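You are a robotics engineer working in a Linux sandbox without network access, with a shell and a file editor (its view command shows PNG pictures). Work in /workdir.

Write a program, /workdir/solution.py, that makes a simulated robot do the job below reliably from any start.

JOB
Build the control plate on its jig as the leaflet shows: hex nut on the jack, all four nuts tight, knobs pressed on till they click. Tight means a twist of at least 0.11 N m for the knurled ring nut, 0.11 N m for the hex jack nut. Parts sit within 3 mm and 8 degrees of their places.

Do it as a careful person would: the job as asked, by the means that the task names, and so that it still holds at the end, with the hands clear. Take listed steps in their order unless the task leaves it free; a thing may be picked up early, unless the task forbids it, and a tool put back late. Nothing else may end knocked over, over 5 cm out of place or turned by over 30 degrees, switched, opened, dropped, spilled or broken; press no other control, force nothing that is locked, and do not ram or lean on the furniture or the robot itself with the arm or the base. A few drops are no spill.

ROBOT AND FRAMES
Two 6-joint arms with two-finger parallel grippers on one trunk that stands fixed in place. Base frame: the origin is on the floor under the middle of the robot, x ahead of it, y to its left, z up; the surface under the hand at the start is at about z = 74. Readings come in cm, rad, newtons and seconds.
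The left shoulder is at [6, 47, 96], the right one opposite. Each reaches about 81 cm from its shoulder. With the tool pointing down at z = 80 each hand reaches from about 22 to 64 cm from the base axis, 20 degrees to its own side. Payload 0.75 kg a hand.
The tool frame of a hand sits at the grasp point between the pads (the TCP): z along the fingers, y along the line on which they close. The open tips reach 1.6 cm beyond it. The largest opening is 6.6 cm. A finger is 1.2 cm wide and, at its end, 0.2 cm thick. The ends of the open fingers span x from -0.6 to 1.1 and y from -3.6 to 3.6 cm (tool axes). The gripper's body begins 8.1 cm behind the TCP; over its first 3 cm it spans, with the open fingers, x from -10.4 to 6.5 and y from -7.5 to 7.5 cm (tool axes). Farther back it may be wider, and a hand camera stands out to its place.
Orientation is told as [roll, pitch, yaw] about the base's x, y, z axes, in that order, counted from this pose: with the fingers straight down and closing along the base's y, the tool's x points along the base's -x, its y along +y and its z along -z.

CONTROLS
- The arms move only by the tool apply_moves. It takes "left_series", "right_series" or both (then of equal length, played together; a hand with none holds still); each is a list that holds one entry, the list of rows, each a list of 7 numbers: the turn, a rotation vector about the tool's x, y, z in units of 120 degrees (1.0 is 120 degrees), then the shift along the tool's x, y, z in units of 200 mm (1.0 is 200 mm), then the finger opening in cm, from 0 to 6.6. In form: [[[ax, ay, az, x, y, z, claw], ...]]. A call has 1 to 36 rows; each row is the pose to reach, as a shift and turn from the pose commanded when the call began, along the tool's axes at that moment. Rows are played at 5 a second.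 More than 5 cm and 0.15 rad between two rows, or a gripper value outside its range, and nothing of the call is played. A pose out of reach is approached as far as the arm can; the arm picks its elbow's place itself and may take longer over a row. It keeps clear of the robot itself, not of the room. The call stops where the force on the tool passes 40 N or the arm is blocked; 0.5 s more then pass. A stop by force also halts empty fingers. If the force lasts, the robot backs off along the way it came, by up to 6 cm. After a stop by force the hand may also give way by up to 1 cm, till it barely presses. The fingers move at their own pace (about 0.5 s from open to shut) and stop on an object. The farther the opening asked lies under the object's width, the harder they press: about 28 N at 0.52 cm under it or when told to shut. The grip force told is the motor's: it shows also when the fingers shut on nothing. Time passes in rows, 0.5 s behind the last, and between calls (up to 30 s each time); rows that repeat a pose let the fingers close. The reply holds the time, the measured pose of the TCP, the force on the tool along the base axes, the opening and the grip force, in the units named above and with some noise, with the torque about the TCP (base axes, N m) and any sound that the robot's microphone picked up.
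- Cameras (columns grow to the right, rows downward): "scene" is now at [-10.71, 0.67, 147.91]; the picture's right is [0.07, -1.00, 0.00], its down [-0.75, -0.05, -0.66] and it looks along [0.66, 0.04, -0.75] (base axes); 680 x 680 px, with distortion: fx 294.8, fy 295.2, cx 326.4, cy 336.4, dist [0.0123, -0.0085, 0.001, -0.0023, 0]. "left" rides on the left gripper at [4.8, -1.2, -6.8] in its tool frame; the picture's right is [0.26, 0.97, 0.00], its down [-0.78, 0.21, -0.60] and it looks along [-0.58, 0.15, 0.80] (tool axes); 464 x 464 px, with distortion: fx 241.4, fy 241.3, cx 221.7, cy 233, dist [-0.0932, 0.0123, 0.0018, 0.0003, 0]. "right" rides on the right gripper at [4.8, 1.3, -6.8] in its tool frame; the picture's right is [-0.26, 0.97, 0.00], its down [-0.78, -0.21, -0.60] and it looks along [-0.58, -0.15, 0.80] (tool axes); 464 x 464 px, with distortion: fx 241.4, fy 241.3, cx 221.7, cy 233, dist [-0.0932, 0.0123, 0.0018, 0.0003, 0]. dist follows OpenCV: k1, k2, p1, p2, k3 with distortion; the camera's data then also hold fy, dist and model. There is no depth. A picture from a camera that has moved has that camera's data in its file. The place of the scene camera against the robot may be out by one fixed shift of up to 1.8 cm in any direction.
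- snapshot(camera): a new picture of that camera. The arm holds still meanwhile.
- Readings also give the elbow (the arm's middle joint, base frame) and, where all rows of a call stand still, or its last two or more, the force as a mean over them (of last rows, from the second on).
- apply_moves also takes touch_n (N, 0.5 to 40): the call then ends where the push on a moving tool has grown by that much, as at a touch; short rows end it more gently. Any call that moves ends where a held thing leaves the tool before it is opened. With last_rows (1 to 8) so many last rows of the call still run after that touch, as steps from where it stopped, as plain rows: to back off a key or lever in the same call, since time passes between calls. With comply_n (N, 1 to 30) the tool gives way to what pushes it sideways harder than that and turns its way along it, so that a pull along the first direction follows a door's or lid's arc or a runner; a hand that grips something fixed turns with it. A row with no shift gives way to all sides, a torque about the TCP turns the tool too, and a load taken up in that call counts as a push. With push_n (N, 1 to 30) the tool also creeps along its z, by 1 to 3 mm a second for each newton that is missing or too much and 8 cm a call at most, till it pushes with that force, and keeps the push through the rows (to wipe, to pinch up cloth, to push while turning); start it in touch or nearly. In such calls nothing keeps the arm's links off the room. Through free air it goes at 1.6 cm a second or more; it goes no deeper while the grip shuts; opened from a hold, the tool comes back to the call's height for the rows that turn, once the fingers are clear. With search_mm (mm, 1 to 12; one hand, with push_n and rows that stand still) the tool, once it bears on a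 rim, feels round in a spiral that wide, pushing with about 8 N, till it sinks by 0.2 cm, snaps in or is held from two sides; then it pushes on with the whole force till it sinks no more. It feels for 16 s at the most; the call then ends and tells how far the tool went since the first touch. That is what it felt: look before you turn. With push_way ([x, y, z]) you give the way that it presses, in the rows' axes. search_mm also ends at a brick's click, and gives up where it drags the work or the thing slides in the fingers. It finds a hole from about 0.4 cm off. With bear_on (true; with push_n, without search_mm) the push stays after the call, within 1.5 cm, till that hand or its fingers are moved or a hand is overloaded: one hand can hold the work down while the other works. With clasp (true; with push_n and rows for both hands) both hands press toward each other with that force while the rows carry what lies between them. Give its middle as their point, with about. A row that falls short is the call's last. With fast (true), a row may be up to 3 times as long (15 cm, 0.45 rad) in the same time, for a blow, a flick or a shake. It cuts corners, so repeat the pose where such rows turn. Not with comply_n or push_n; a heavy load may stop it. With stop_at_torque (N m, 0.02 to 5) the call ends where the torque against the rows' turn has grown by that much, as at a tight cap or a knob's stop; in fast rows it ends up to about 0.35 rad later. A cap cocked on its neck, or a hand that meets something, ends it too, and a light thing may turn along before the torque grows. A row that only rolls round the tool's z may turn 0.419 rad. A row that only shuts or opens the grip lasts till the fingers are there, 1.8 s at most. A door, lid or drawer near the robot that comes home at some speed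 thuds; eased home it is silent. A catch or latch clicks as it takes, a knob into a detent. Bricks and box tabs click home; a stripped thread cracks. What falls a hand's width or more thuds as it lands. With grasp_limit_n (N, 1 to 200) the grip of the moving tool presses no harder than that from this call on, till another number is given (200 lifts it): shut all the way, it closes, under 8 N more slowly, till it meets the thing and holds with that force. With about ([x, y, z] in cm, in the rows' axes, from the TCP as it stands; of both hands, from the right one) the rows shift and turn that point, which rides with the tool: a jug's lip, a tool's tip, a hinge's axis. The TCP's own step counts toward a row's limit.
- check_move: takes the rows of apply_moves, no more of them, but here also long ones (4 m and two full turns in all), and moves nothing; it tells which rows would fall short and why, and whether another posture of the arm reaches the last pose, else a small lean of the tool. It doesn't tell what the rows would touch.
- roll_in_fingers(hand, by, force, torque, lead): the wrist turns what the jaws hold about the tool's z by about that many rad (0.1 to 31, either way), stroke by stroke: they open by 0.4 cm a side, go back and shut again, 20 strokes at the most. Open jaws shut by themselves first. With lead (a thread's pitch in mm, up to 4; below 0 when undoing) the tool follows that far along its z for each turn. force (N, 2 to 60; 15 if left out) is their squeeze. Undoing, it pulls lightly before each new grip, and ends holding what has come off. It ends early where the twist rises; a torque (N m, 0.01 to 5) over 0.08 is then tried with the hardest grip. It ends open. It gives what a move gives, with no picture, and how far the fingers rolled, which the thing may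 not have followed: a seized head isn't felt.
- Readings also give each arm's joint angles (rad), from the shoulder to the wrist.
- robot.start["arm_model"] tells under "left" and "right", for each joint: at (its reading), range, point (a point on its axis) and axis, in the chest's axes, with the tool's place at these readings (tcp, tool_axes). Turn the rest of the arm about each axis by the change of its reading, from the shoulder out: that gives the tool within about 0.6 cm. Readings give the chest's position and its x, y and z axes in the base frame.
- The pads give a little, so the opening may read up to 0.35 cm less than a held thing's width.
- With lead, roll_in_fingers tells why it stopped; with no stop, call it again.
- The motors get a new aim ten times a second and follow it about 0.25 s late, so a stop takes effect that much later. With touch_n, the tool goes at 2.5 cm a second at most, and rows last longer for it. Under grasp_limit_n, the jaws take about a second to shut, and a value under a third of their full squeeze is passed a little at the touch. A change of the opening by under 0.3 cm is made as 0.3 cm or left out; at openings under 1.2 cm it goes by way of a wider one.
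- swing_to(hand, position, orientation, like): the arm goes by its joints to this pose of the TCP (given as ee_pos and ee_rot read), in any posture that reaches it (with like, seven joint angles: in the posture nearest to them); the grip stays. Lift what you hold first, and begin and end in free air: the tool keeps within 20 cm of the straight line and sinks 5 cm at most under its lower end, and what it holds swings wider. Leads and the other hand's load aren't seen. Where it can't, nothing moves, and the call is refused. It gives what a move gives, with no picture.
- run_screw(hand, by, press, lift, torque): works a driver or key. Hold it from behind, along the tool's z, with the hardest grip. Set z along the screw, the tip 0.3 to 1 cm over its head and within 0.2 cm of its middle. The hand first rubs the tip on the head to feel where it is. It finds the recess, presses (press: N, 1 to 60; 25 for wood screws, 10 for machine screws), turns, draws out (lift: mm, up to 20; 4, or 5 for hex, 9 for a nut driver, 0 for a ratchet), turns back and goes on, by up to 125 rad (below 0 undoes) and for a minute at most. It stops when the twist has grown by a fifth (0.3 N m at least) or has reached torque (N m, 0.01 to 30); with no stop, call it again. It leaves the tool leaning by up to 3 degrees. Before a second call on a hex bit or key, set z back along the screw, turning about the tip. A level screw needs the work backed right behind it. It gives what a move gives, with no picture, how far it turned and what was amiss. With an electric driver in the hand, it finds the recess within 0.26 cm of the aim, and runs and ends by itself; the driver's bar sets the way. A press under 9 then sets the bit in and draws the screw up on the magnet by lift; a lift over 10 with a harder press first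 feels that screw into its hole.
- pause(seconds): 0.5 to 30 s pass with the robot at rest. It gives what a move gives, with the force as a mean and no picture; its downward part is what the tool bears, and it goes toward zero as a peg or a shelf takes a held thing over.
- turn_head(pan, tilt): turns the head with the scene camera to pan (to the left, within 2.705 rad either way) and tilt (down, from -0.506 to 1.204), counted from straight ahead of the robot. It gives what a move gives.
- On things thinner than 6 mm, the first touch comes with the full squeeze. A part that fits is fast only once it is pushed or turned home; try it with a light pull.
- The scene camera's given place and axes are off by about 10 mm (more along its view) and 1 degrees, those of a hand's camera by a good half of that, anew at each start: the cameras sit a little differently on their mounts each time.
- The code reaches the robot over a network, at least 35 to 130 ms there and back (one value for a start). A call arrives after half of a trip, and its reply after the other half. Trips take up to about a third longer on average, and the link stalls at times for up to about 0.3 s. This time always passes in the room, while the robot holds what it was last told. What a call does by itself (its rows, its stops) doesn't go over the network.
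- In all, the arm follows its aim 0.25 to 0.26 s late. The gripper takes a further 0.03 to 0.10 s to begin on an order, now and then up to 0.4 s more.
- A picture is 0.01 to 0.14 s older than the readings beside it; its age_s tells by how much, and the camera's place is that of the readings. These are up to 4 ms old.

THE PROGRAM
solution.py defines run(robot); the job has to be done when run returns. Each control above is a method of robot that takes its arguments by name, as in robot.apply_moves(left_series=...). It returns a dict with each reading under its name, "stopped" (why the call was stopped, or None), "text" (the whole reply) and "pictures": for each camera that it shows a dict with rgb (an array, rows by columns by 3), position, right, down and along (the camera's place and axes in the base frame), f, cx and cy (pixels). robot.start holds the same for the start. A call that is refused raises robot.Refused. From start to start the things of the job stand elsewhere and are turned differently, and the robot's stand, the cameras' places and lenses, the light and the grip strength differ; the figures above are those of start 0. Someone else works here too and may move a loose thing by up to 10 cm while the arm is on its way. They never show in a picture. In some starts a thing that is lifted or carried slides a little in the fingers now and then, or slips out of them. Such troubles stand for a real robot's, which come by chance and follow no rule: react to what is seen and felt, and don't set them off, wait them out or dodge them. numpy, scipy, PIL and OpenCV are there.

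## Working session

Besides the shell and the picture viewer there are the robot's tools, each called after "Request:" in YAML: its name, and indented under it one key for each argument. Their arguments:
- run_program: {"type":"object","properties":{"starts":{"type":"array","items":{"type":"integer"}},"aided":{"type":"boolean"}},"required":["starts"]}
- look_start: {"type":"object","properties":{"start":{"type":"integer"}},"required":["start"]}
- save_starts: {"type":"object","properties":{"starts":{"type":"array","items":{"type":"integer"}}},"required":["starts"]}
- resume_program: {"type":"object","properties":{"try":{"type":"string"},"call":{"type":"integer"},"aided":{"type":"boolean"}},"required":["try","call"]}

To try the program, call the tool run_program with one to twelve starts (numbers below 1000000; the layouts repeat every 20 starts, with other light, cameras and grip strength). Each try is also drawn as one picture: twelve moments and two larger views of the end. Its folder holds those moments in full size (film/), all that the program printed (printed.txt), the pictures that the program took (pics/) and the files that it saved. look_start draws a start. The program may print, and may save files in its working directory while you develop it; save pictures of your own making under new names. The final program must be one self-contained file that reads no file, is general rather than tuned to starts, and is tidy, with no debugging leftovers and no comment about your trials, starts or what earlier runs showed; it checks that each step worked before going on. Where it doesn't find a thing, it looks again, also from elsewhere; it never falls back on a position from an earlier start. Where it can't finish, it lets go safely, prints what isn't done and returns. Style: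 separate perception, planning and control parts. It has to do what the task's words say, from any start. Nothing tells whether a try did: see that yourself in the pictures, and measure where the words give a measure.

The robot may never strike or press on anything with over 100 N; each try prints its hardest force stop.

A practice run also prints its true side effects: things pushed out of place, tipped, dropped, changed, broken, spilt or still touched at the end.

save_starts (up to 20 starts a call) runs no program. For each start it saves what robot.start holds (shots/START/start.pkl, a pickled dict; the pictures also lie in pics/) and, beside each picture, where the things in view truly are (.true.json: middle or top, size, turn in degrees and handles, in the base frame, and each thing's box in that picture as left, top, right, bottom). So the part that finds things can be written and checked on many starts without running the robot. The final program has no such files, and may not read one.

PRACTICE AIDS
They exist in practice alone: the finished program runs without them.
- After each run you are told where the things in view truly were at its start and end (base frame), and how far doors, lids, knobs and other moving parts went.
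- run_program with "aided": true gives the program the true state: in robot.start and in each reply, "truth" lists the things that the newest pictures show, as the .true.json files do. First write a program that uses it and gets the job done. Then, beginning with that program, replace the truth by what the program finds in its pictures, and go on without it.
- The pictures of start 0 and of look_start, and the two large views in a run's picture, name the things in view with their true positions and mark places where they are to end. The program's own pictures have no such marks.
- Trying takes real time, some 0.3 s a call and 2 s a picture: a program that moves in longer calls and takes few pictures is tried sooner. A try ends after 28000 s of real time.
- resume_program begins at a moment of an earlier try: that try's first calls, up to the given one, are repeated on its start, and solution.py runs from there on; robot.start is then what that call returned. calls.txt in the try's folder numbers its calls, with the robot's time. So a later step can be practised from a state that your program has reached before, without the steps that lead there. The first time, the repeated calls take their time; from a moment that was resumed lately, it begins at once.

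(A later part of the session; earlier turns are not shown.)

```bash
cd /workdir; ls; ls src dev; wc -l src/*.py; cat src/1_geometry.py src/2_models.py
```

```text
dev
pics
runs
shots
solution.py
src
start0
v
dev:
G.json
__pycache__
ba.py
ba0.py
base.py
build.sh
cal.pkl
core.py
data.py
e1.py
e10.py
e11.py
e12.py
e13.py
e14.py
e15.py
e16.py
e2.py
e3.py
e4.py
e5.py
e6.py
e7.py
e8.py
e9.py
geo.py
harness.py
items.pkl
last.sh
mont.py
plot.py
poses.pkl
t1.py
t10.py
t2.py
t3.py
t4.py
t5.py
t6.py
t7.py
t8.py
t9.py
vis.py

src:
0_dev.py
1_geometry.py
2_models.py
3_view.py
5_arm.py
6_see.py
   10 src/0_dev.py
  176 src/1_geometry.py
  105 src/2_models.py
  157 src/3_view.py
  295 src/5_arm.py
   55 src/6_see.py
  798 total
import cv2
import numpy as np
from scipy.spatial import ConvexHull
from scipy.spatial.transform import Rotation

X_AXIS, Y_AXIS, UP = np.eye(3)
deg = np.radians
norm = np.linalg.norm


class Trouble(Exception):
    """A step did not work."""


# ============================================================ geometry

def turn(vector):
    return cv2.Rodrigues(np.asarray(vector, float).reshape(3, 1))[0]


def turn_vector(R):
    return Rotation.from_matrix(R).as_rotvec()


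def pose(position=(0, 0, 0), R=None):
    T = np.eye(4)
    T[:3, 3] = position
    if R is not None:
        T[:3, :3] = R
    return T


def upright(position, yaw=0.0):
    return pose(position, turn(UP * yaw))


def inverse(T):
    return pose(-T[:3, :3].T @ T[:3, 3], T[:3, :3].T)


def carry(T, points):
    return np.asarray(points, float) @ T[:3, :3].T + T[:3, 3]


def twist(step, pivot):
    """The motion that turns by step[3:] about pivot and shifts by step[:3]."""
    R = turn(step[3:])
    return pose(pivot - R @ pivot + step[:3], R)


def untwist(T, pivot):
    return np.r_[carry(T, pivot) - pivot, turn_vector(T[:3, :3])]


def shifted(T, shift):
    return pose(shift) @ T


def unit(v):
    return v / (norm(v, axis=-1, keepdims=True) + 1e-12)


def wrap(angle, period=2 * np.pi):
    return (angle + period / 2) % period - period / 2


def yaw_of(T):
    return np.arctan2(T[1, 0] - T[0, 1], T[0, 0] + T[1, 1])


def tilt_of(T):
    return np.arccos(np.clip(T[2, 2], -1, 1))


def circle(radius, x=0.0, y=0.0, sides=24):
    a = np.arange(sides) * 2 * np.pi / sides
    if sides > 6:
        radius *= 1 + (np.pi / sides) ** 2 / 3
    return np.c_[x + radius * np.cos(a), y + radius * np.sin(a)]


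def rectangle(x0, x1, y0, y1):
    return np.array([[x0, y0], [x1, y0], [x1, y1], [x0, y1]], float)


def level(outline, z):
    return np.c_[outline, np.full(len(outline), z)]


class Solid:
    """A convex body, with sample points along its edges and along rims drawn on its faces."""

    def __init__(self, corners, tone=None, step=0.25, rims=()):
        self.corners, self.tone = np.asarray(corners, float), tone
        hull = ConvexHull(self.corners)
        faces = hull.equations
        self.planes = faces[np.unique(faces.round(6), axis=0, return_index=True)[1]]
        self.middle = self.corners.mean(0)
        self.radius = norm(self.corners - self.middle, axis=1).max()
        edges = []
        for i, (simplex, neighbours) in enumerate(zip(hull.simplices, hull.neighbors)):
            for k, j in enumerate(neighbours):
                if i < j and faces[i, :3] @ faces[j, :3] < 0.99999:
                    edges.append((*self.corners[np.delete(simplex, k)], faces[i, :3], faces[j, :3]))
        for rim, normal in rims:
            edges += [(a, b, normal, normal) for a, b in zip(rim, np.roll(rim, 1, 0))]
        points, spans, normals = [], [], []
        for a, b, n1, n2 in edges:
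            count = max(1, int(norm(b - a) / step + 0.8))
            points += [a + (b - a) * (k + 0.5) / count for k in range(count)]
            spans += [(b - a) / count] * count
            normals += [(n1, n2)] * count
        self.points, self.spans, self.normals = map(np.array, (points, spans, normals))
        bend = (self.normals[:, 0] * self.normals[:, 1]).sum(1)
        self.sharp = (bend < 0.7) | (bend > 0.99999)

    def shows(self, eye):
        """Which edge samples are outline or crease as seen from eye."""
        front = np.einsum("nkj,nj->nk", self.normals, eye - self.points) > 0
        return (front[:, 0] != front[:, 1]) | (front[:, 0] & self.sharp)

    def entry(self, eye, points, margin=0.0):
        """The share of the way from eye to each point at which it enters the solid, else inf."""
        way = points - eye
        t = np.clip(way @ (self.middle - eye) / (way * way).sum(1), 0, 1)
        near = norm(eye + t[:, None] * way - self.middle, axis=1) < self.radius + 2 * margin + 0.02
        share = np.full(len(points), np.inf)
        if near.any():
            rate = way[near] @ self.planes[:, :3].T
            t = -(self.planes[:, :3] @ eye + self.planes[:, 3] - margin) / np.where(rate == 0, 1e-12, rate)
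            first, last = np.where(rate < 0, t, 0).max(1), np.where(rate >= 0, t, 1).min(1)
            share[near] = np.where(first < np.minimum(last, 1), first, np.inf)
        return share

    def distance(self, points):
        return (points @ self.planes[:, :3].T + self.planes[:, 3]).max(1)


def prism(outline, z0, z1, tone=None, holes=(), step=0.25, through=False):
    rims = [(level(h, z1), UP) for h in holes] + [(level(h, z0), -UP) for h in holes if through]
    return Solid(np.vstack([level(outline, z0), level(outline, z1)]), tone, step, rims)


def lathe(profile, tone, step=0.15):
    return Solid(np.vstack([level(circle(r), z) for r, z in profile]), tone, step)


class Shape:
    """A rigid body made of convex solids."""

    def __init__(self, solids):
        self.solids = solids
        self.points = np.vstack([s.points for s in solids])
        self.spans = np.vstack([s.spans for s in solids])
        self.corners = np.vstack([s.corners for s in solids])
        self.middle = (self.corners.min(0) + self.corners.max(0)) / 2
        self.radius = norm(self.corners - self.middle, axis=1).max()

    def entries(self, eye, points, margin=0.0):
        return np.array([s.entry(eye, points, margin) for s in self.solids])

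    def hides(self, eye, points, margin=0.0):
        way = unit(points - eye)
        near = norm(np.cross(way, self.middle - eye), axis=1) < self.radius + 2 * margin + 0.02
        hidden = np.zeros(len(points), bool)
        if near.any():
            hidden[near] = np.isfinite(self.entries(eye, points[near], margin)).any(0)
        return hidden

    def shows(self, eye):
        index = np.flatnonzero(np.concatenate([s.shows(eye) for s in self.solids]))
        return index[~self.hides(eye, self.points[index], -0.004)]

    def distance(self, points):
        return np.min([s.distance(points) for s in self.solids], axis=0)


# ============================================================ the station and its parts
# The work frame has its origin on the bench under the middle of the jig, x away from the robot.

POST_Y = (6.3, 2.1, -2.1, -6.3)             # three pots and the jack
BLOCK_TOP, LOW_BLOCK_TOP, BOARD_TOP = 2.48, 1.64, 0.5
POT_FLOOR, JACK_FLOOR = 1.8, 0.78
PLATE_SEAT = 3.08
PLATE_STAND = np.array([12.0, 0.0, 1.7])
PEG_X = (-2.6, 1.8, 6.2, 10.6)
WASHER_PEG_Y, NUT_PEG_Y, PEG_TOP = -15.9, -21.5, 1.6
BOARD = (-5.97, 13.97, -23.97, -13.03)


def jig_solids():
    screws = [circle(0.32, x, y, 12) for x in (-2.2, 2.2) for y in (-10.41, 10.41)]
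    pockets = [circle(1.24, 0, y, 32) for y in POST_Y[:3]]
    socket = rectangle(-0.86, 0.86, POST_Y[3] - 1.01, POST_Y[3] + 1.01)
    pins = [prism(circle(0.12, -1.77, y + side, 8), BLOCK_TOP, 2.97, "brass")
            for y in POST_Y[:3] for side in (-1.05, 1.05)]
    return [prism(rectangle(-3.39, 3.39, -11.48, 11.48), 0, 0.77, "walnut", screws, 0.4),
            prism(rectangle(-2.59, 2.59, -4.2, 8.6), 0.77, BLOCK_TOP - 0.02, "walnut", pockets, 0.4),
            prism(rectangle(-1.97, 1.97, -8.58, -4.2), 0.77, LOW_BLOCK_TOP - 0.02, "walnut", [socket], 0.3),
            *pins]


def board_solids():
    screws = [circle(0.32, x, y, 12) for x in (-5.3, 13.3) for y in (-23.29, -13.7)]
    solids = [prism(rectangle(*BOARD), 0, BOARD_TOP - 0.02, "wood", screws, 0.5)]
    for x in PEG_X:
        for y in (WASHER_PEG_Y, NUT_PEG_Y):
            solids += [prism(circle(0.58, x, y, 12), BOARD_TOP, PEG_TOP - 0.04, "wood", step=0.4),
                       prism(circle(0.27, x, y, 8), PEG_TOP - 0.04, 1.92, "wood", step=0.4)]
    return solids


def pot_solids():
    lugs = [prism(rectangle(-2.49, -1.96, y - 0.145, y + 0.145), 0.9, 0.97, "brass", step=0.15)
            for y in (-0.52, 0, 0.52)]
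    return [prism(circle(1.2, sides=32), 0, 1.08, "steel"),
            prism(circle(0.82), 1.08, 1.28, "steel"),
            lathe([(0.447, 1.28), (0.447, 1.9), (0.3, 2.08)], "steel"),
            prism(circle(0.275, sides=16), 2.08, 3.18, "brass", step=0.15),
            prism(rectangle(-1.96, -0.8, -0.79, 0.79), 0.9, 1.03, "orange", step=0.15), *lugs]


def jack_solids():
    return [prism(rectangle(-0.78, 0.78, -0.93, 0.93), 0, 2.09, "black", step=0.15),
            prism(circle(0.795), 2.09, 2.2, "steel"),
            lathe([(0.445, 2.2), (0.445, 2.85), (0.34, 3.05)], "steel"),
            prism(circle(0.275, sides=16), 3.0, 3.1, "black")]


def plate_solids():
    a = np.linspace(0, np.pi, 17)
    end = np.c_[1.8 * np.cos(a), 7.6 + 1.8 * np.sin(a)]
    holes = [circle(0.48, 0, y, 16) for y in POST_Y] + [circle(0.18, 0, y, 10) for y in (-8.51, 8.51)]
    return [prism(np.vstack([end, -end]), 0, 0.2, "steel", holes, 0.4, through=True)]


def ring_solids(outline, hole, height, tone):
    return [prism(outline, 0, height, tone, [circle(hole, sides=20)], 0.15, through=True)]


class Kind:
    """A sort of part: its shape, where the finger tips take it and how it may be turned."""

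    def __init__(self, name, solids, grip_height, grip_width, period=None, flips=False):
        self.name, self.shape = name, Shape(solids)
        self.grip_height, self.grip_width = grip_height, grip_width
        self.period = period            # turn after which it looks the same; None if round
        self.flips = flips              # the same either way up
        self.height = self.shape.corners[:, 2].max()


STATION = Shape(jig_solids() + board_solids())
STAND = Shape([prism(rectangle(10.4, 13.6, -8.55, 8.55), 0, 0.2, "wood", step=0.5),
               prism(rectangle(11.2, 12.8, -7.6, 7.6), 0.2, 1.7, "wood", step=0.5)])
POT = Kind("pot", pot_solids(), 1.55, 0.89, 2 * np.pi)
JACK = Kind("jack", jack_solids(), 2.47, 0.89, np.pi)
PLATE = Kind("plate", plate_solids(), -0.2, 3.6, np.pi, flips=True)
WASHER = Kind("washer", ring_solids(circle(0.89, sides=32), 0.48, 0.15, "brass"), 0.0, 1.8, flips=True)
RING_NUT = Kind("ring nut", ring_solids(circle(0.83, sides=32), 0.45, 0.4, "black"), 0.12, 1.7, flips=True)
HEX_NUT = Kind("hex nut", ring_solids(circle(0.866, sides=6), 0.46, 0.4, "steel"), 0.12, 1.5, np.pi / 3, True)
KNOB = Kind("knob", [lathe([(0.98, 0), (0.98, 1.4)], "cream"),
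                     lathe([(0.93, 1.4), (0.75, 1.63), (0.35, 1.78)], "cream")], 0.7, 2.0)

# The hand, in its tool frame.
TIP_Z, TIP_X0, TIP_X1 = 1.55, -0.1, 0.87
TIP = np.array([(TIP_X0 + TIP_X1) / 2, 0, TIP_Z])
FINGER_END = np.array([(TIP_X1, 0, TIP_Z), (TIP_X0, 0, TIP_Z), (TIP_X1, 0.21, TIP_Z), (TIP_X0, 0.21, TIP_Z),
                       (1.68, 0.39, -2.5), (-1.56, 0.39, -2.5), (1.68, 1.99, -2.5), (-1.56, 1.2, -2.5)])
FINGER_ROOT = np.vstack([FINGER_END[4:], [(3.4, 0.7, -5.5), (3.4, 3.2, -5.5), (-2.6, 0.7, -5.5), (-2.6, 2.6, -5.5),
                                          (2.0, 0.8, -8.1), (2.0, 3.2, -8.1), (-2.6, 0.8, -8.1), (-2.6, 3.2, -8.1)]])
HAND_BODY = Shape([prism(rectangle(-2.8, 3.0, -7.5, 7.5), -13, -8.1, step=1.5),
                   prism(rectangle(3.0, 6.5, -2.8, 2.8), -11, -6.6, step=1.5),
                   prism(rectangle(-10.4, -2.8, -2.6, 2.6), -13, -8.1, step=1.5)])
FINGER = Shape([Solid(FINGER_END, "black", 0.12), Solid(FINGER_ROOT, "black", 1.0)])
OTHER_FINGER = Shape([Solid(s.corners * [1, -1, 1], "black", step) for s, step in zip(FINGER.solids, (0.12, 1.0))])


def fingers_at(tool, opening):
    """Both fingers as (shape, pose)."""
    return [(FINGER, tool @ pose((0, opening / 2, 0))), (OTHER_FINGER, tool @ pose((0, -opening / 2, 0)))]
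```

```bash
cd /workdir; cat src/3_view.py src/6_see.py
```

```text
# ============================================================ perception: fitting shapes to a picture

class View:
    """One picture with its camera."""

    def __init__(self, picture):
        self.rgb = picture["rgb"]
        self.focal = np.array([picture["f"], picture.get("fy", picture["f"])])
        self.centre = np.array([picture["cx"], picture["cy"]])
        self.lens = np.array(picture.get("dist", np.zeros(5)), float)
        axes = np.c_[picture["right"], picture["down"], picture["along"]]
        self.told = pose(picture["position"], Rotation.from_matrix(axes).as_matrix())
        self.T = self.told.copy()
        self.size = np.array(self.rgb.shape[1::-1])
        self.screens = []               # (shape, pose) of what may stand in front of anything
        self.soft = cv2.GaussianBlur(self.rgb.astype(np.float32), (0, 0), 0.7)
        self.image = self.soft @ np.float32([[0.33, 1, 0], [0.34, -1, 0.8], [0.33, 0, -0.8]])
        light = self.image[..., 0]
        self.light = cv2.GaussianBlur(light, (0, 0), 2) + 0.25 * np.percentile(light, 70)
        self.slopes = [cv2.Sobel(self.image, -1, *d) / 8 / self.light[..., None] for d in ((1, 0), (0, 1))]

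    @property
    def eye(self):
        return self.T[:3, 3]

    def pixels(self, points):
        local = (points - self.eye) @ self.T[:3, :3]
        p = local[..., :2] / np.maximum(local[..., 2:], 0.1)
        r2 = np.minimum((p * p).sum(-1, keepdims=True), 6)
        k1, k2, p1, p2, k3 = self.lens
        bent = p * (1 + r2 * (k1 + r2 * (k2 + r2 * k3)))
        bent += 2 * p[..., :1] * p[..., 1:] * [p1, p2] + (r2 + 2 * p * p) * [p2, p1]
        return bent * self.focal + self.centre

    def rays(self, pixels):
        seen = (np.asarray(pixels, float) - self.centre) / self.focal
        p = cv2.undistortPointsIter(seen.reshape(-1, 1, 2), np.eye(3), self.lens, None, None, (3, 30, 1e-7))[:, 0]
        return unit(np.c_[p, np.ones(len(p))] @ self.T[:3, :3].T)

    def ground(self, pixels, z):
        rays = self.rays(pixels)
        return self.eye + rays * (z - self.eye[2]) / np.minimum(rays[:, 2:], -1e-3)

    def read(self, image, pixels):
        grid = pixels.reshape(len(pixels), -1, 2).astype(np.float32)
        values = cv2.remap(image, grid, None, cv2.INTER_LINEAR, borderMode=cv2.BORDER_REPLICATE)
        return values.reshape(pixels.shape[:-1] + image.shape[2:])

    def sees(self, points, others=(), margin=0.06):
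        """Which points lie in the picture with nothing in front of them."""
        pixels = self.pixels(points)
        free = ((pixels > 4) & (pixels < self.size - 5)).all(1)
        for group, slack in ((self.screens, margin), (others, -0.004)):
            for shape, T in group:
                if free.any():
                    back = inverse(T)
                    free[free] = ~shape.hides(carry(back, self.eye), carry(back, points[free]), slack)
        return free

    def visible(self, shape, T, others=()):
        index = shape.shows(carry(inverse(T), self.eye))
        return index[self.sees(carry(T, shape.points[index]), others)]

    def trace(self, shape, T, index):
        """Place, pixel, normal in the picture and weight of the given edge samples."""
        points = carry(T, shape.points[index])
        pixels = self.pixels(points)
        run = (self.pixels(points + 0.1 * shape.spans[index] @ T[:3, :3].T) - pixels) * 10
        return points, pixels, unit(run[:, ::-1] * [-1, 1]), np.minimum(norm(run, axis=1) / 2.5, 1)

    def crispness(self, pixels, normals):
        """How clearly an edge runs across the normals at these pixels, from -1 to 1."""
        gx, gy = (self.read(slope, pixels) for slope in self.slopes)
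        nx, ny = normals[..., :1], normals[..., 1:]
        across, along = norm(gx * nx + gy * ny, axis=-1), norm(gy * nx - gx * ny, axis=-1)
        return (across - along) / (across + along + 0.05)

    def nearest_edges(self, pixels, normals, reach):
        """Offset along each normal to the most likely edge, and the trust in it from 0 to 1."""
        span = max(2, np.ceil(2 * reach)) + 1
        t = np.arange(-span, span + 0.01, 0.5)
        line = pixels[:, None] + t[:, None] * normals[:, None]
        side = (normals[:, ::-1] * [-1, 1])[:, None]
        profile = sum(self.read(self.image, line + k * side) for k in (-1, 0, 1)) / 3
        slope = norm(profile[:, 2:] - profile[:, :-2], axis=2)
        before, here, after = slope[:, :-2], slope[:, 1:-1], slope[:, 2:]
        peak = (here > before) & (here >= after)
        offset = t[2:-2] + peak * 0.25 * (before - after) / np.minimum(before - 2 * here + after, -1e-6)
        contrast = (here / self.read(self.light, pixels)[:, None]) ** 2
        trust = peak * contrast / (contrast + 0.04 ** 2) * np.exp(-0.5 * (offset / reach) ** 2)
        best = np.arange(len(pixels)), trust.argmax(1)
        return offset[best], trust[best]

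    def leverage(self, points, normals, pivot):
        """Pixels moved along the normals for each unit of a twist about pivot."""
        here = self.pixels(points)
        rate = np.stack([((self.pixels(points + 1e-3 * e) - here) * normals).sum(1) for e in np.eye(3)], 1) * 1e3
        return np.c_[rate, np.cross(points - pivot, rate)]


class Fit:
    """A fitted pose T, the share of its outline found, how much outline that is, and what it tells."""

    def __init__(self, T, score=0.0, amount=0.0, information=np.zeros((6, 6))):
        self.T, self.score, self.amount, self.information = T, score, amount, information


FINE = (2, 1.5, 1, 0.8, 0.8)
WIDE = (5, 4, 3, 3) + FINE


def fit_shape(view, shape, expected, spread, pivot, others=(), reaches=FINE, start=None, keep=None):
    """Fit the edges of a shape; spread is the covariance of a twist of its expected pose about pivot."""
    T = expected if start is None else start
    prior = np.linalg.inv(spread)
    step = untwist(T @ inverse(expected), pivot)
    for k, reach in enumerate(reaches):
        if k % 3 == 0:
            index = view.visible(shape, T, others)
            index = index if keep is None else index[keep[index]]
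            if len(index) < 6:
                return Fit(T)
        points, pixels, normals, weight = view.trace(shape, T, index)
        offset, trust = view.nearest_edges(pixels, normals, reach)
        J = view.leverage(points, normals, pivot + step[:3])
        weighted = J.T * trust * weight / (0.5 + reach / 2) ** 2
        information = weighted @ J
        step = step + np.linalg.solve(information + prior, weighted @ offset - prior @ step)
        T = twist(step, pivot) @ expected
    return Fit(T, trust @ weight / weight.sum(), weight.sum(), information)


def best_shift(view, pixels, normals, weight, radius, step=1.5):
    """The shift in the picture that lays a traced outline best on edges, and how well."""
    thinned = np.diff(np.floor(np.r_[0, np.cumsum(weight)] * min(1, 250 / weight.sum()))) > 0
    if thinned.sum() < 5:
        return np.zeros(2), 0.0
    grid = np.arange(-np.ceil(radius / step), np.ceil(radius / step) + 1) * step
    shifts = np.stack(np.meshgrid(grid, grid), -1).reshape(-1, 2)
    scores = view.crispness(pixels[thinned, None] + shifts, normals[thinned, None]).mean(0)
    return shifts[scores.argmax()], scores.max()


def swing_onto(view, shape, T, radius, rolls=(0,), others=()):
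    """Swing a shape about the eye until its outline lies on edges."""
    index = view.visible(shape, T, others)
    if len(index) < 6:
        return T
    middle = carry(T, shape.points[index].mean(0))
    sight = unit(middle - view.eye)
    rolled = [twist(np.r_[0, 0, 0, sight * roll], view.eye) @ T for roll in rolls]
    tries = [best_shift(view, *view.trace(shape, R, index)[1:], radius) for R in rolled]
    best = int(np.argmax([score for _, score in tries]))
    ray = view.rays(view.pixels(middle) + tries[best][0])[0]
    return twist(np.r_[0, 0, 0, np.cross(sight, ray)], view.eye) @ rolled[best]


def sight_fingers(arm, view):
    """Refine the camera's mount from the outline of the fingers."""
    cal = arm.cal
    ends = Shape([Solid(carry(T, shape.solids[0].corners), step=0.12)
                  for shape, T in fingers_at(np.eye(4), view.opening)])
    view.T, view.screens = cal.mount.copy(), []
    front = np.vstack([np.einsum("nkj,nj->nk", s.normals, view.eye - s.points) > 0 for s in ends.solids])
    keep = (front[:, 0] != front[:, 1]) & (ends.points[:, 2] > -1.8)
    spread = cal.spread[12:, 12:] + cal.SIGHTING
    starts = [np.eye(4)]
    if spread[:3, :3].trace() > 0.2 ** 2:
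        sight, index = unit(TIP - view.eye), np.flatnonzero(keep)
        starts = []
        for depth in (-0.9, -0.45, 0, 0.45, 0.9):
            T = pose(sight * depth)
            shift, _ = best_shift(view, *view.trace(ends, T, index)[1:], 40)
            tip = carry(T, TIP)
            starts.append(shifted(T, view.eye + view.rays(view.pixels(tip) + shift)[0] * norm(tip - view.eye) - tip))
    fit = max((fit_shape(view, ends, np.eye(4), spread, view.eye, reaches=WIDE, start=T, keep=keep) for T in starts),
              key=lambda f: f.score)
    if fit.score > 0.6:
        cal.learn_mount(inverse(fit.T) @ view.T, fit.information / 4)
    arm.locate(view)
    return fit.score


def sight_station(arm, view, others=()):
    """Refine the calibration from the jig and the peg board; tells whether they were seen."""
    cal = arm.cal
    index = view.visible(STATION, np.eye(4), others)
    if len(index) < 60:
        return 0
    pivot = STATION.points[index].mean(0)
    doubt = cal.doubt(view.q, pivot)
    points, _, normals, _ = view.trace(STATION, np.eye(4), index)
    J = view.leverage(points, normals, pivot)
    blur = np.sqrt(np.percentile(((J @ doubt) * J).sum(1), 80))
    start = None
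    if blur > 1.5:
        sight = unit(pivot - view.eye)
        roll = 2.5 * np.sqrt(sight @ doubt[3:, 3:] @ sight)
        rolls = np.linspace(-roll, roll, 2 * int(roll / 0.03) + 1) if roll > 0.03 else (0,)
        start = swing_onto(view, STATION, np.eye(4), min(3 * blur, 50), rolls, others)
    reaches = (6, 5, 4) + WIDE if blur > 3 else WIDE if blur > 0.7 else FINE
    fit = fit_shape(view, STATION, np.eye(4), doubt * 2, pivot, others, reaches, start)
    if fit.score > 0.55 and fit.amount > 40:
        # Undo the pull of the prior, so that the filter does not count it twice.
        step = untwist(fit.T, pivot)
        information = fit.information / 4
        step += np.linalg.solve(fit.information + 1e-3 * np.eye(6), np.linalg.solve(doubt * 2, step))
        cal.learn_camera(view.q, inverse(twist(step, pivot)) @ view.T, information, pivot)
        arm.locate(view)
    note('station', arm.side, blur, fit.score, fit.amount, untwist(fit.T, pivot))
    return fit.score
```

```bash
cd /workdir; cat src/5_arm.py
```

```text
# ============================================================ control: one arm

FLANGE = np.array([[0, 0, 1.0], [0, 1, 0], [-1, 0, 0]])
FINGERS_DOWN = np.diag([-1.0, 1, -1])
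JOINT_AXES = (UP, Y_AXIS, Y_AXIS, X_AXIS, Y_AXIS, X_AXIS)
FULL_OPEN = 6.6
SOFTNESS = np.array([0, 1, 0.9, 2.5, 2.3, 0])
LEARNING = (0.4, 0.6, 0.3, 0.3, 0.3, 0.3)
SURE_PLAY = (0.7, 0.9, 0.7, 0.7, 0.7, 0.7)


class Linkage:
    """The arm's kinematics. Joints: waist, shoulder, elbow bend, forearm roll, wrist pitch, wrist roll."""

    def __init__(self, model, chest):
        points = np.array(model["point"], float)
        self.shoulder = points[1] + chest
        self.upper, self.fore = norm(points[3] - points[1]), norm(points[5] - points[3])
        self.hand = norm(model["tcp"] - points[5])
        rise = np.arcsin((points[3, 2] - points[1, 2]) / self.upper)
        if (points[3] - points[1])[:2] @ (points[5] - points[1])[:2] < 0:
            rise = np.pi - rise
        self.lowest = model["range"][1][1] - model["at"][1] - rise
        self.roll_limit = model["range"][6][1]

    def chain(self, q):
        """Tool pose, and the axis and a point of each joint."""
        R, at, axes, points = np.eye(3), self.shoulder, [], []
        for axis, angle, length in zip(JOINT_AXES, q, (0, self.upper, self.fore, 0, 0, self.hand)):
            axes.append(R @ axis)
            points.append(at)
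            R = R @ turn(axis * angle)
            at = at + R[:, 0] * length
        return pose(at, R @ FLANGE), np.array(axes), np.array(points)

    def tool(self, q):
        return self.chain(q)[0]

    def joints(self, T):
        """Joint angles for a tool pose or a stack of them; beyond reach the elbow is straight."""
        wrist = T[..., :3, 3] - self.hand * T[..., :3, 2] - self.shoulder
        waist = np.arctan2(wrist[..., 1], wrist[..., 0])
        cosine = ((wrist * wrist).sum(-1) - self.upper ** 2 - self.fore ** 2) / (2 * self.upper * self.fore)
        bend = np.arccos(np.clip(cosine, -1, 1))
        shoulder = (-np.arctan2(wrist[..., 2], norm(wrist[..., :2], axis=-1))
                    - np.arctan2(self.fore * np.sin(bend), self.upper + self.fore * np.cos(bend)))
        forearm = Rotation.from_euler("ZY", np.stack([waist, shoulder + bend], -1)).as_matrix()
        M = forearm.swapaxes(-1, -2) @ T[..., :3, :3] @ FLANGE.T
        return np.stack([waist, shoulder, bend, np.arctan2(M[..., 1, 0], -M[..., 2, 0]),
                         np.arccos(np.clip(M[..., 0, 0], -1, 1)), np.arctan2(M[..., 0, 1], M[..., 0, 2])], -1)

    def slack(self, q):
        """The smallest angle left to a limit or a singular posture."""
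        _, shoulder, bend, forearm, pitch, roll = q.T
        return np.min([self.lowest - 0.04 - shoulder, (bend - 0.36) / 2, 2.7 - bend, 1.5 - abs(forearm),
                       pitch - 0.3, 2.1 - pitch, self.roll_limit - 0.12 - abs(roll)], axis=0)


class Calibration:
    """Kalman filter for where the arm truly is: its base, its joints' zeros and its camera's mount."""

    SIGHTING = np.diag(np.square([0.02] * 3 + [0.0008] * 3))

    def __init__(self, linkage, base, mount):
        self.linkage, self.base, self.mount = linkage, base, mount.copy()
        self.zeros = np.zeros(6)
        self.spread = np.diag(np.square([2.0, 2.0, 0.7, 0.006, 0.006, 0.05]
                                        + [0.02, 0.012, 0.012, 0.045, 0.04, 0.055] + [0.45] * 3 + [0.008] * 3))

    def tool(self, q):
        return self.base @ self.linkage.tool(q + self.zeros)

    def joints(self, T):
        return self.linkage.joints(inverse(self.base) @ T) - self.zeros

    def rates(self, q, pivot):
        """The twist of the camera about pivot for each unit of each unknown."""
        tool, axes, points = self.linkage.chain(q + self.zeros)
        axes, points, camera = axes @ self.base[:3, :3].T, carry(self.base, points), self.base @ tool @ self.mount
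        frame = (self.base @ tool)[:3, :3].T

        def spins(directions, through):
            return np.c_[np.cross(directions, pivot - through), directions]

        def slides(directions):
            return np.c_[directions, np.zeros((3, 3))]

        return np.vstack([slides(np.eye(3)), spins(np.eye(3), np.zeros(3)), spins(axes, points),
                          slides(frame), spins(frame, camera[:3, 3])]).T

    def doubt(self, q, pivot):
        J = self.rates(q, pivot)
        return J @ self.spread @ J.T + self.SIGHTING

    def absorb(self, J, error, noise):
        gain = self.spread @ J.T @ np.linalg.inv(J @ self.spread @ J.T + noise)
        step = gain @ error
        self.spread = self.spread - gain @ J @ self.spread
        self.spread = (self.spread + self.spread.T) / 2
        self.base = twist(step[:6], np.zeros(3)) @ self.base
        self.zeros = self.zeros + step[6:12]
        self.mount = twist(step[12:], self.mount[:3, 3]) @ self.mount

    def learn_camera(self, q, camera, information, pivot):
        """Take in a measured camera pose."""
        self.spread[:3, :3] += np.eye(3) * 0.012 ** 2
        noise = np.linalg.inv(information + 1e-3 * np.eye(6)) + self.SIGHTING
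        error = untwist(camera @ inverse(self.tool(q) @ self.mount), pivot)
        self.absorb(self.rates(q, pivot), error, noise)

    def learn_mount(self, mount, information):
        """Take in a measured pose of the camera in the tool frame."""
        noise = np.linalg.inv(information + 1e-3 * np.eye(6)) + self.SIGHTING / 2
        self.absorb(np.eye(18)[12:], untwist(mount @ inverse(self.mount), self.mount[:3, 3]), noise)


class Arm:
    """Moves one arm in the work frame, making up for the friction of its joints."""

    def __init__(self, robot, side):
        self.robot, self.side = robot, side
        self.linkage = Linkage(robot.start["arm_model"][side], np.array(robot.start["chest position"]))
        self.take(robot.start)
        self.told_mount = inverse(self.linkage.tool(self.q)) @ View(robot.start["pictures"][side]).told
        self.cal = Calibration(self.linkage, np.eye(4), self.told_mount)
        self.order = self.q.copy()      # the joint angles last commanded
        self.claw, self.squeeze = FULL_OPEN, 200
        # How far each joint stays off its order after it has moved up (row 0) or down (row 1).
        self.lag = np.array([[-2, -5, -9, -3, -2, -3], [2, 32, 4, 3, 6, 3]]) * 1e-3
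        self.play_used = np.full(6, 0.5)    # 1 where a joint is about to move up, 0 where down

    def take(self, reply):
        R = Rotation.from_euler("xyz", reply[self.side + "_ee_rot"]).as_matrix() @ FINGERS_DOWN
        self.q = self.linkage.joints(pose(reply[self.side + "_ee_pos"], R))
        self.opening = reply[self.side + "_width"]
        self.force = np.array(reply[self.side + "_force"])
        self.moment = np.array(reply[self.side + "_moment"])
        self.reply = reply

    @property
    def tool(self):
        return self.cal.tool(self.q)

    def slack(self, T):
        return self.linkage.slack(self.cal.joints(T))

    def snapshot(self):
        view = View(self.robot.snapshot(camera=self.side)["pictures"][self.side])
        view.q, view.opening = self.q, self.opening
        self.locate(view)
        return view

    def locate(self, view):
        """Set a view's camera and fingers from the calibration."""
        view.tool = self.cal.tool(view.q)
        view.T = view.tool @ self.cal.mount
        view.screens = fingers_at(view.tool, view.opening)

    def play(self, orders, claw=None, **options):
        """Command a list of joint angles, one for each row."""
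        self.claw = self.claw if claw is None else float(np.clip(claw, 0, FULL_OPEN))
        poses, last = [], self.order
        for order in orders:
            step = untwist(inverse(self.linkage.tool(last)) @ self.linkage.tool(order), np.zeros(3))
            parts = int(max(norm(step[:3]) / 4.2, norm(step[3:]) / (0.42 if options.get("fast") else 0.135))) + 1
            poses += [last + (order - last) * (k + 1) / parts for k in range(parts)]
            last = order
        while poses:
            back, rows = inverse(self.linkage.tool(self.order)), []
            for order in poses[:36]:
                step = untwist(back @ self.linkage.tool(order), np.zeros(3))
                if rows and norm(step[3:]) > 2.6:
                    break
                rows.append([*map(float, step[3:] / deg(120)), *map(float, step[:3] / 20), self.claw])
            reply = self.robot.apply_moves(**{self.side + "_series": [rows]}, **options)
            band = np.maximum(self.lag[1] - self.lag[0], 2e-3) * SURE_PLAY
            for order in poses[:len(rows)]:
                self.play_used, self.order = np.clip(self.play_used + (order - self.order) / band, 0, 1), order
            poses = poses[len(rows):]
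            self.take(reply)
            if reply["stopped"]:
                self.order, self.play_used = self.q.copy(), np.clip(self.lag[1] / band, 0, 1)
                return reply["stopped"]
        return None

    def path(self, goals, pace):
        """Joint angles along straight lines of the tool through the goals."""
        route, q = [], self.q
        for goal in goals:
            start, end = self.cal.tool(q), self.cal.joints(goal)
            if self.linkage.slack(end) < -0.05:
                raise Trouble("out of reach")
            count = int(max(norm(goal[:3, 3] - start[:3, 3]) / pace, abs(end[5] - q[5]) / 0.125,
                            norm(goal[:3, 2] - start[:3, 2]) / 0.08)) + 1
            for share in np.arange(1, count + 1) / count:
                axis = unit(start[:3, 2] + share * (goal[:3, 2] - start[:3, 2]))
                side = unit(np.cross(axis, X_AXIS))
                joints = self.cal.joints(pose(start[:3, 3] + share * (goal[:3, 3] - start[:3, 3]),
                                              np.c_[np.cross(side, axis), side, axis]))
                joints[5] = q[5] + share * (end[5] - q[5])
                route.append(joints)
            q = end
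        return route

    def follow(self, route, claw=None, free=True, hold=1, **options):
        """Run through joint angles, ordering each joint ahead by its lag."""
        start, at, order = self.q, self.q.copy(), self.order.copy()
        heading, orders = np.zeros(6), []
        for q in route:
            moves = abs(q - at) > 6e-4
            heading = np.where(moves, np.sign(q - at), heading)
            order = np.where(moves, q - np.where(heading > 0, *self.lag), order)
            at = np.where(moves, q, at)
            orders.append(order)
        stopped = self.play(orders + orders[-1:] * hold, claw, **options)
        if free and not stopped:
            for j in np.flatnonzero(heading):
                row, gone = int(heading[j] < 0), (self.q[j] - start[j]) * heading[j]
                lag = self.q[j] - self.order[j]
                if abs(gone) > 2e-3 or (self.lag[row, j] - lag) * heading[j] > 0:
                    self.lag[row, j] += np.clip(LEARNING[j] * (lag - self.lag[row, j]), -0.005, 0.005)
        return stopped

    def move(self, *goals, claw=None, pace=2.5):
        """Go through tool poses in free air."""
        self.check(self.follow(self.path(goals, pace), claw))

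    def steps(self, shift, point=TIP):
        """Joint steps for a small shift of a point of the tool, by the shoulder and the light wrist joints."""
        tool, axes, points = self.linkage.chain(self.q + self.cal.zeros)
        rates = np.cross(axes, carry(tool, point) - points) @ self.cal.base[:3, :3].T
        ease = np.array([0.1, 1, 0.1, 1, 1, 0])
        return ease * (np.linalg.pinv(rates.T * ease) @ shift)

    def taken_up(self, step):
        """The order at which the joints are just about to follow a step."""
        band = (self.lag[1] - self.lag[0]) * SURE_PLAY
        return self.order + np.where(step > 4e-4, band * (1 - self.play_used), 0) \
            - np.where(step < -4e-4, band * self.play_used, 0)

    def nudge(self, shift, point=TIP):
        """Shift the tool a little from where it is."""
        step, count = self.steps(shift, point), int(norm(shift) / 0.2) + 1
        if shift[2] < 0.1:
            step[1] = max(step[1], 0)
        order = self.taken_up(step)
        self.check(self.play([order + step * min(1, (k + 1) / count) for k in range(count + 1)]))

    def glide(self, goal, point=TIP, sideways=0.07, height=0.06, tries=7):
        """Come down until a point of the tool is where the goal puts it; tells what is left."""
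        for left in range(tries, -1, -1):
            miss = carry(goal, point) - carry(self.tool, point)
            aligned = norm(miss[:2]) < sideways or left < 3
            note('  glide', miss * 10, (self.q - self.order) * 1e3, self.force, self.lag[:, 1] * 1e3, self.play_used)
            if left == 0 or aligned and abs(miss[2]) < height:
                return miss
            if miss[2] > 2 * height:
                self.move(shifted(self.tool, UP * 0.8), shifted(goal, UP * 0.3), pace=0.5)
            else:
                drop = max(-miss[2], 0)
                self.nudge(np.r_[miss[:2], -drop if aligned and drop < 0.3 else -drop * 0.55], point)

    def relax(self):
        """Stop pressing on whatever the tool touches."""
        self.check(self.play([self.q - self.lag.mean(0)] * 2))
        self.play_used[:] = 0.5

    def bearing(self, depth):
        """The joint steps that press straight down, as hard as a spring sunk by depth."""
        tool, axes, points = self.linkage.chain(self.q + self.cal.zeros)
        levers = -np.cross(axes, carry(tool, TIP) - points)[:, 2]
        step = levers * SOFTNESS
        return step * depth / (step @ levers)

    def wiggle(self, radius, depth, spin=0.0, turns=3):
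        """Bear down while the wrist leads the tool round a widening spiral."""
        down = self.bearing(depth)
        order, share = self.taken_up(down * [0, 1, 0, 0, 0, 0]) + down, np.arange(1, 11 * turns + 1) / (11 * turns)
        size, phase = (0.08 + radius * share) / 21.5, 2 * np.pi * turns * share
        orders = np.tile(order, (len(share), 1))
        orders[:, 3:] += np.c_[size * np.sin(phase), size * np.cos(phase), spin * np.sin(phase * 5 / 3)]
        self.check(self.play([*orders, order, order]))

    @staticmethod
    def check(stopped):
        if stopped:
            raise Trouble("the arm was stopped")

    def grip(self, opening, squeeze=None):
        """Move the fingers alone."""
        options = {}
        if squeeze is not None and squeeze != self.squeeze:
            self.squeeze = options["grasp_limit_n"] = squeeze
        self.play([self.order], opening, **options)
```

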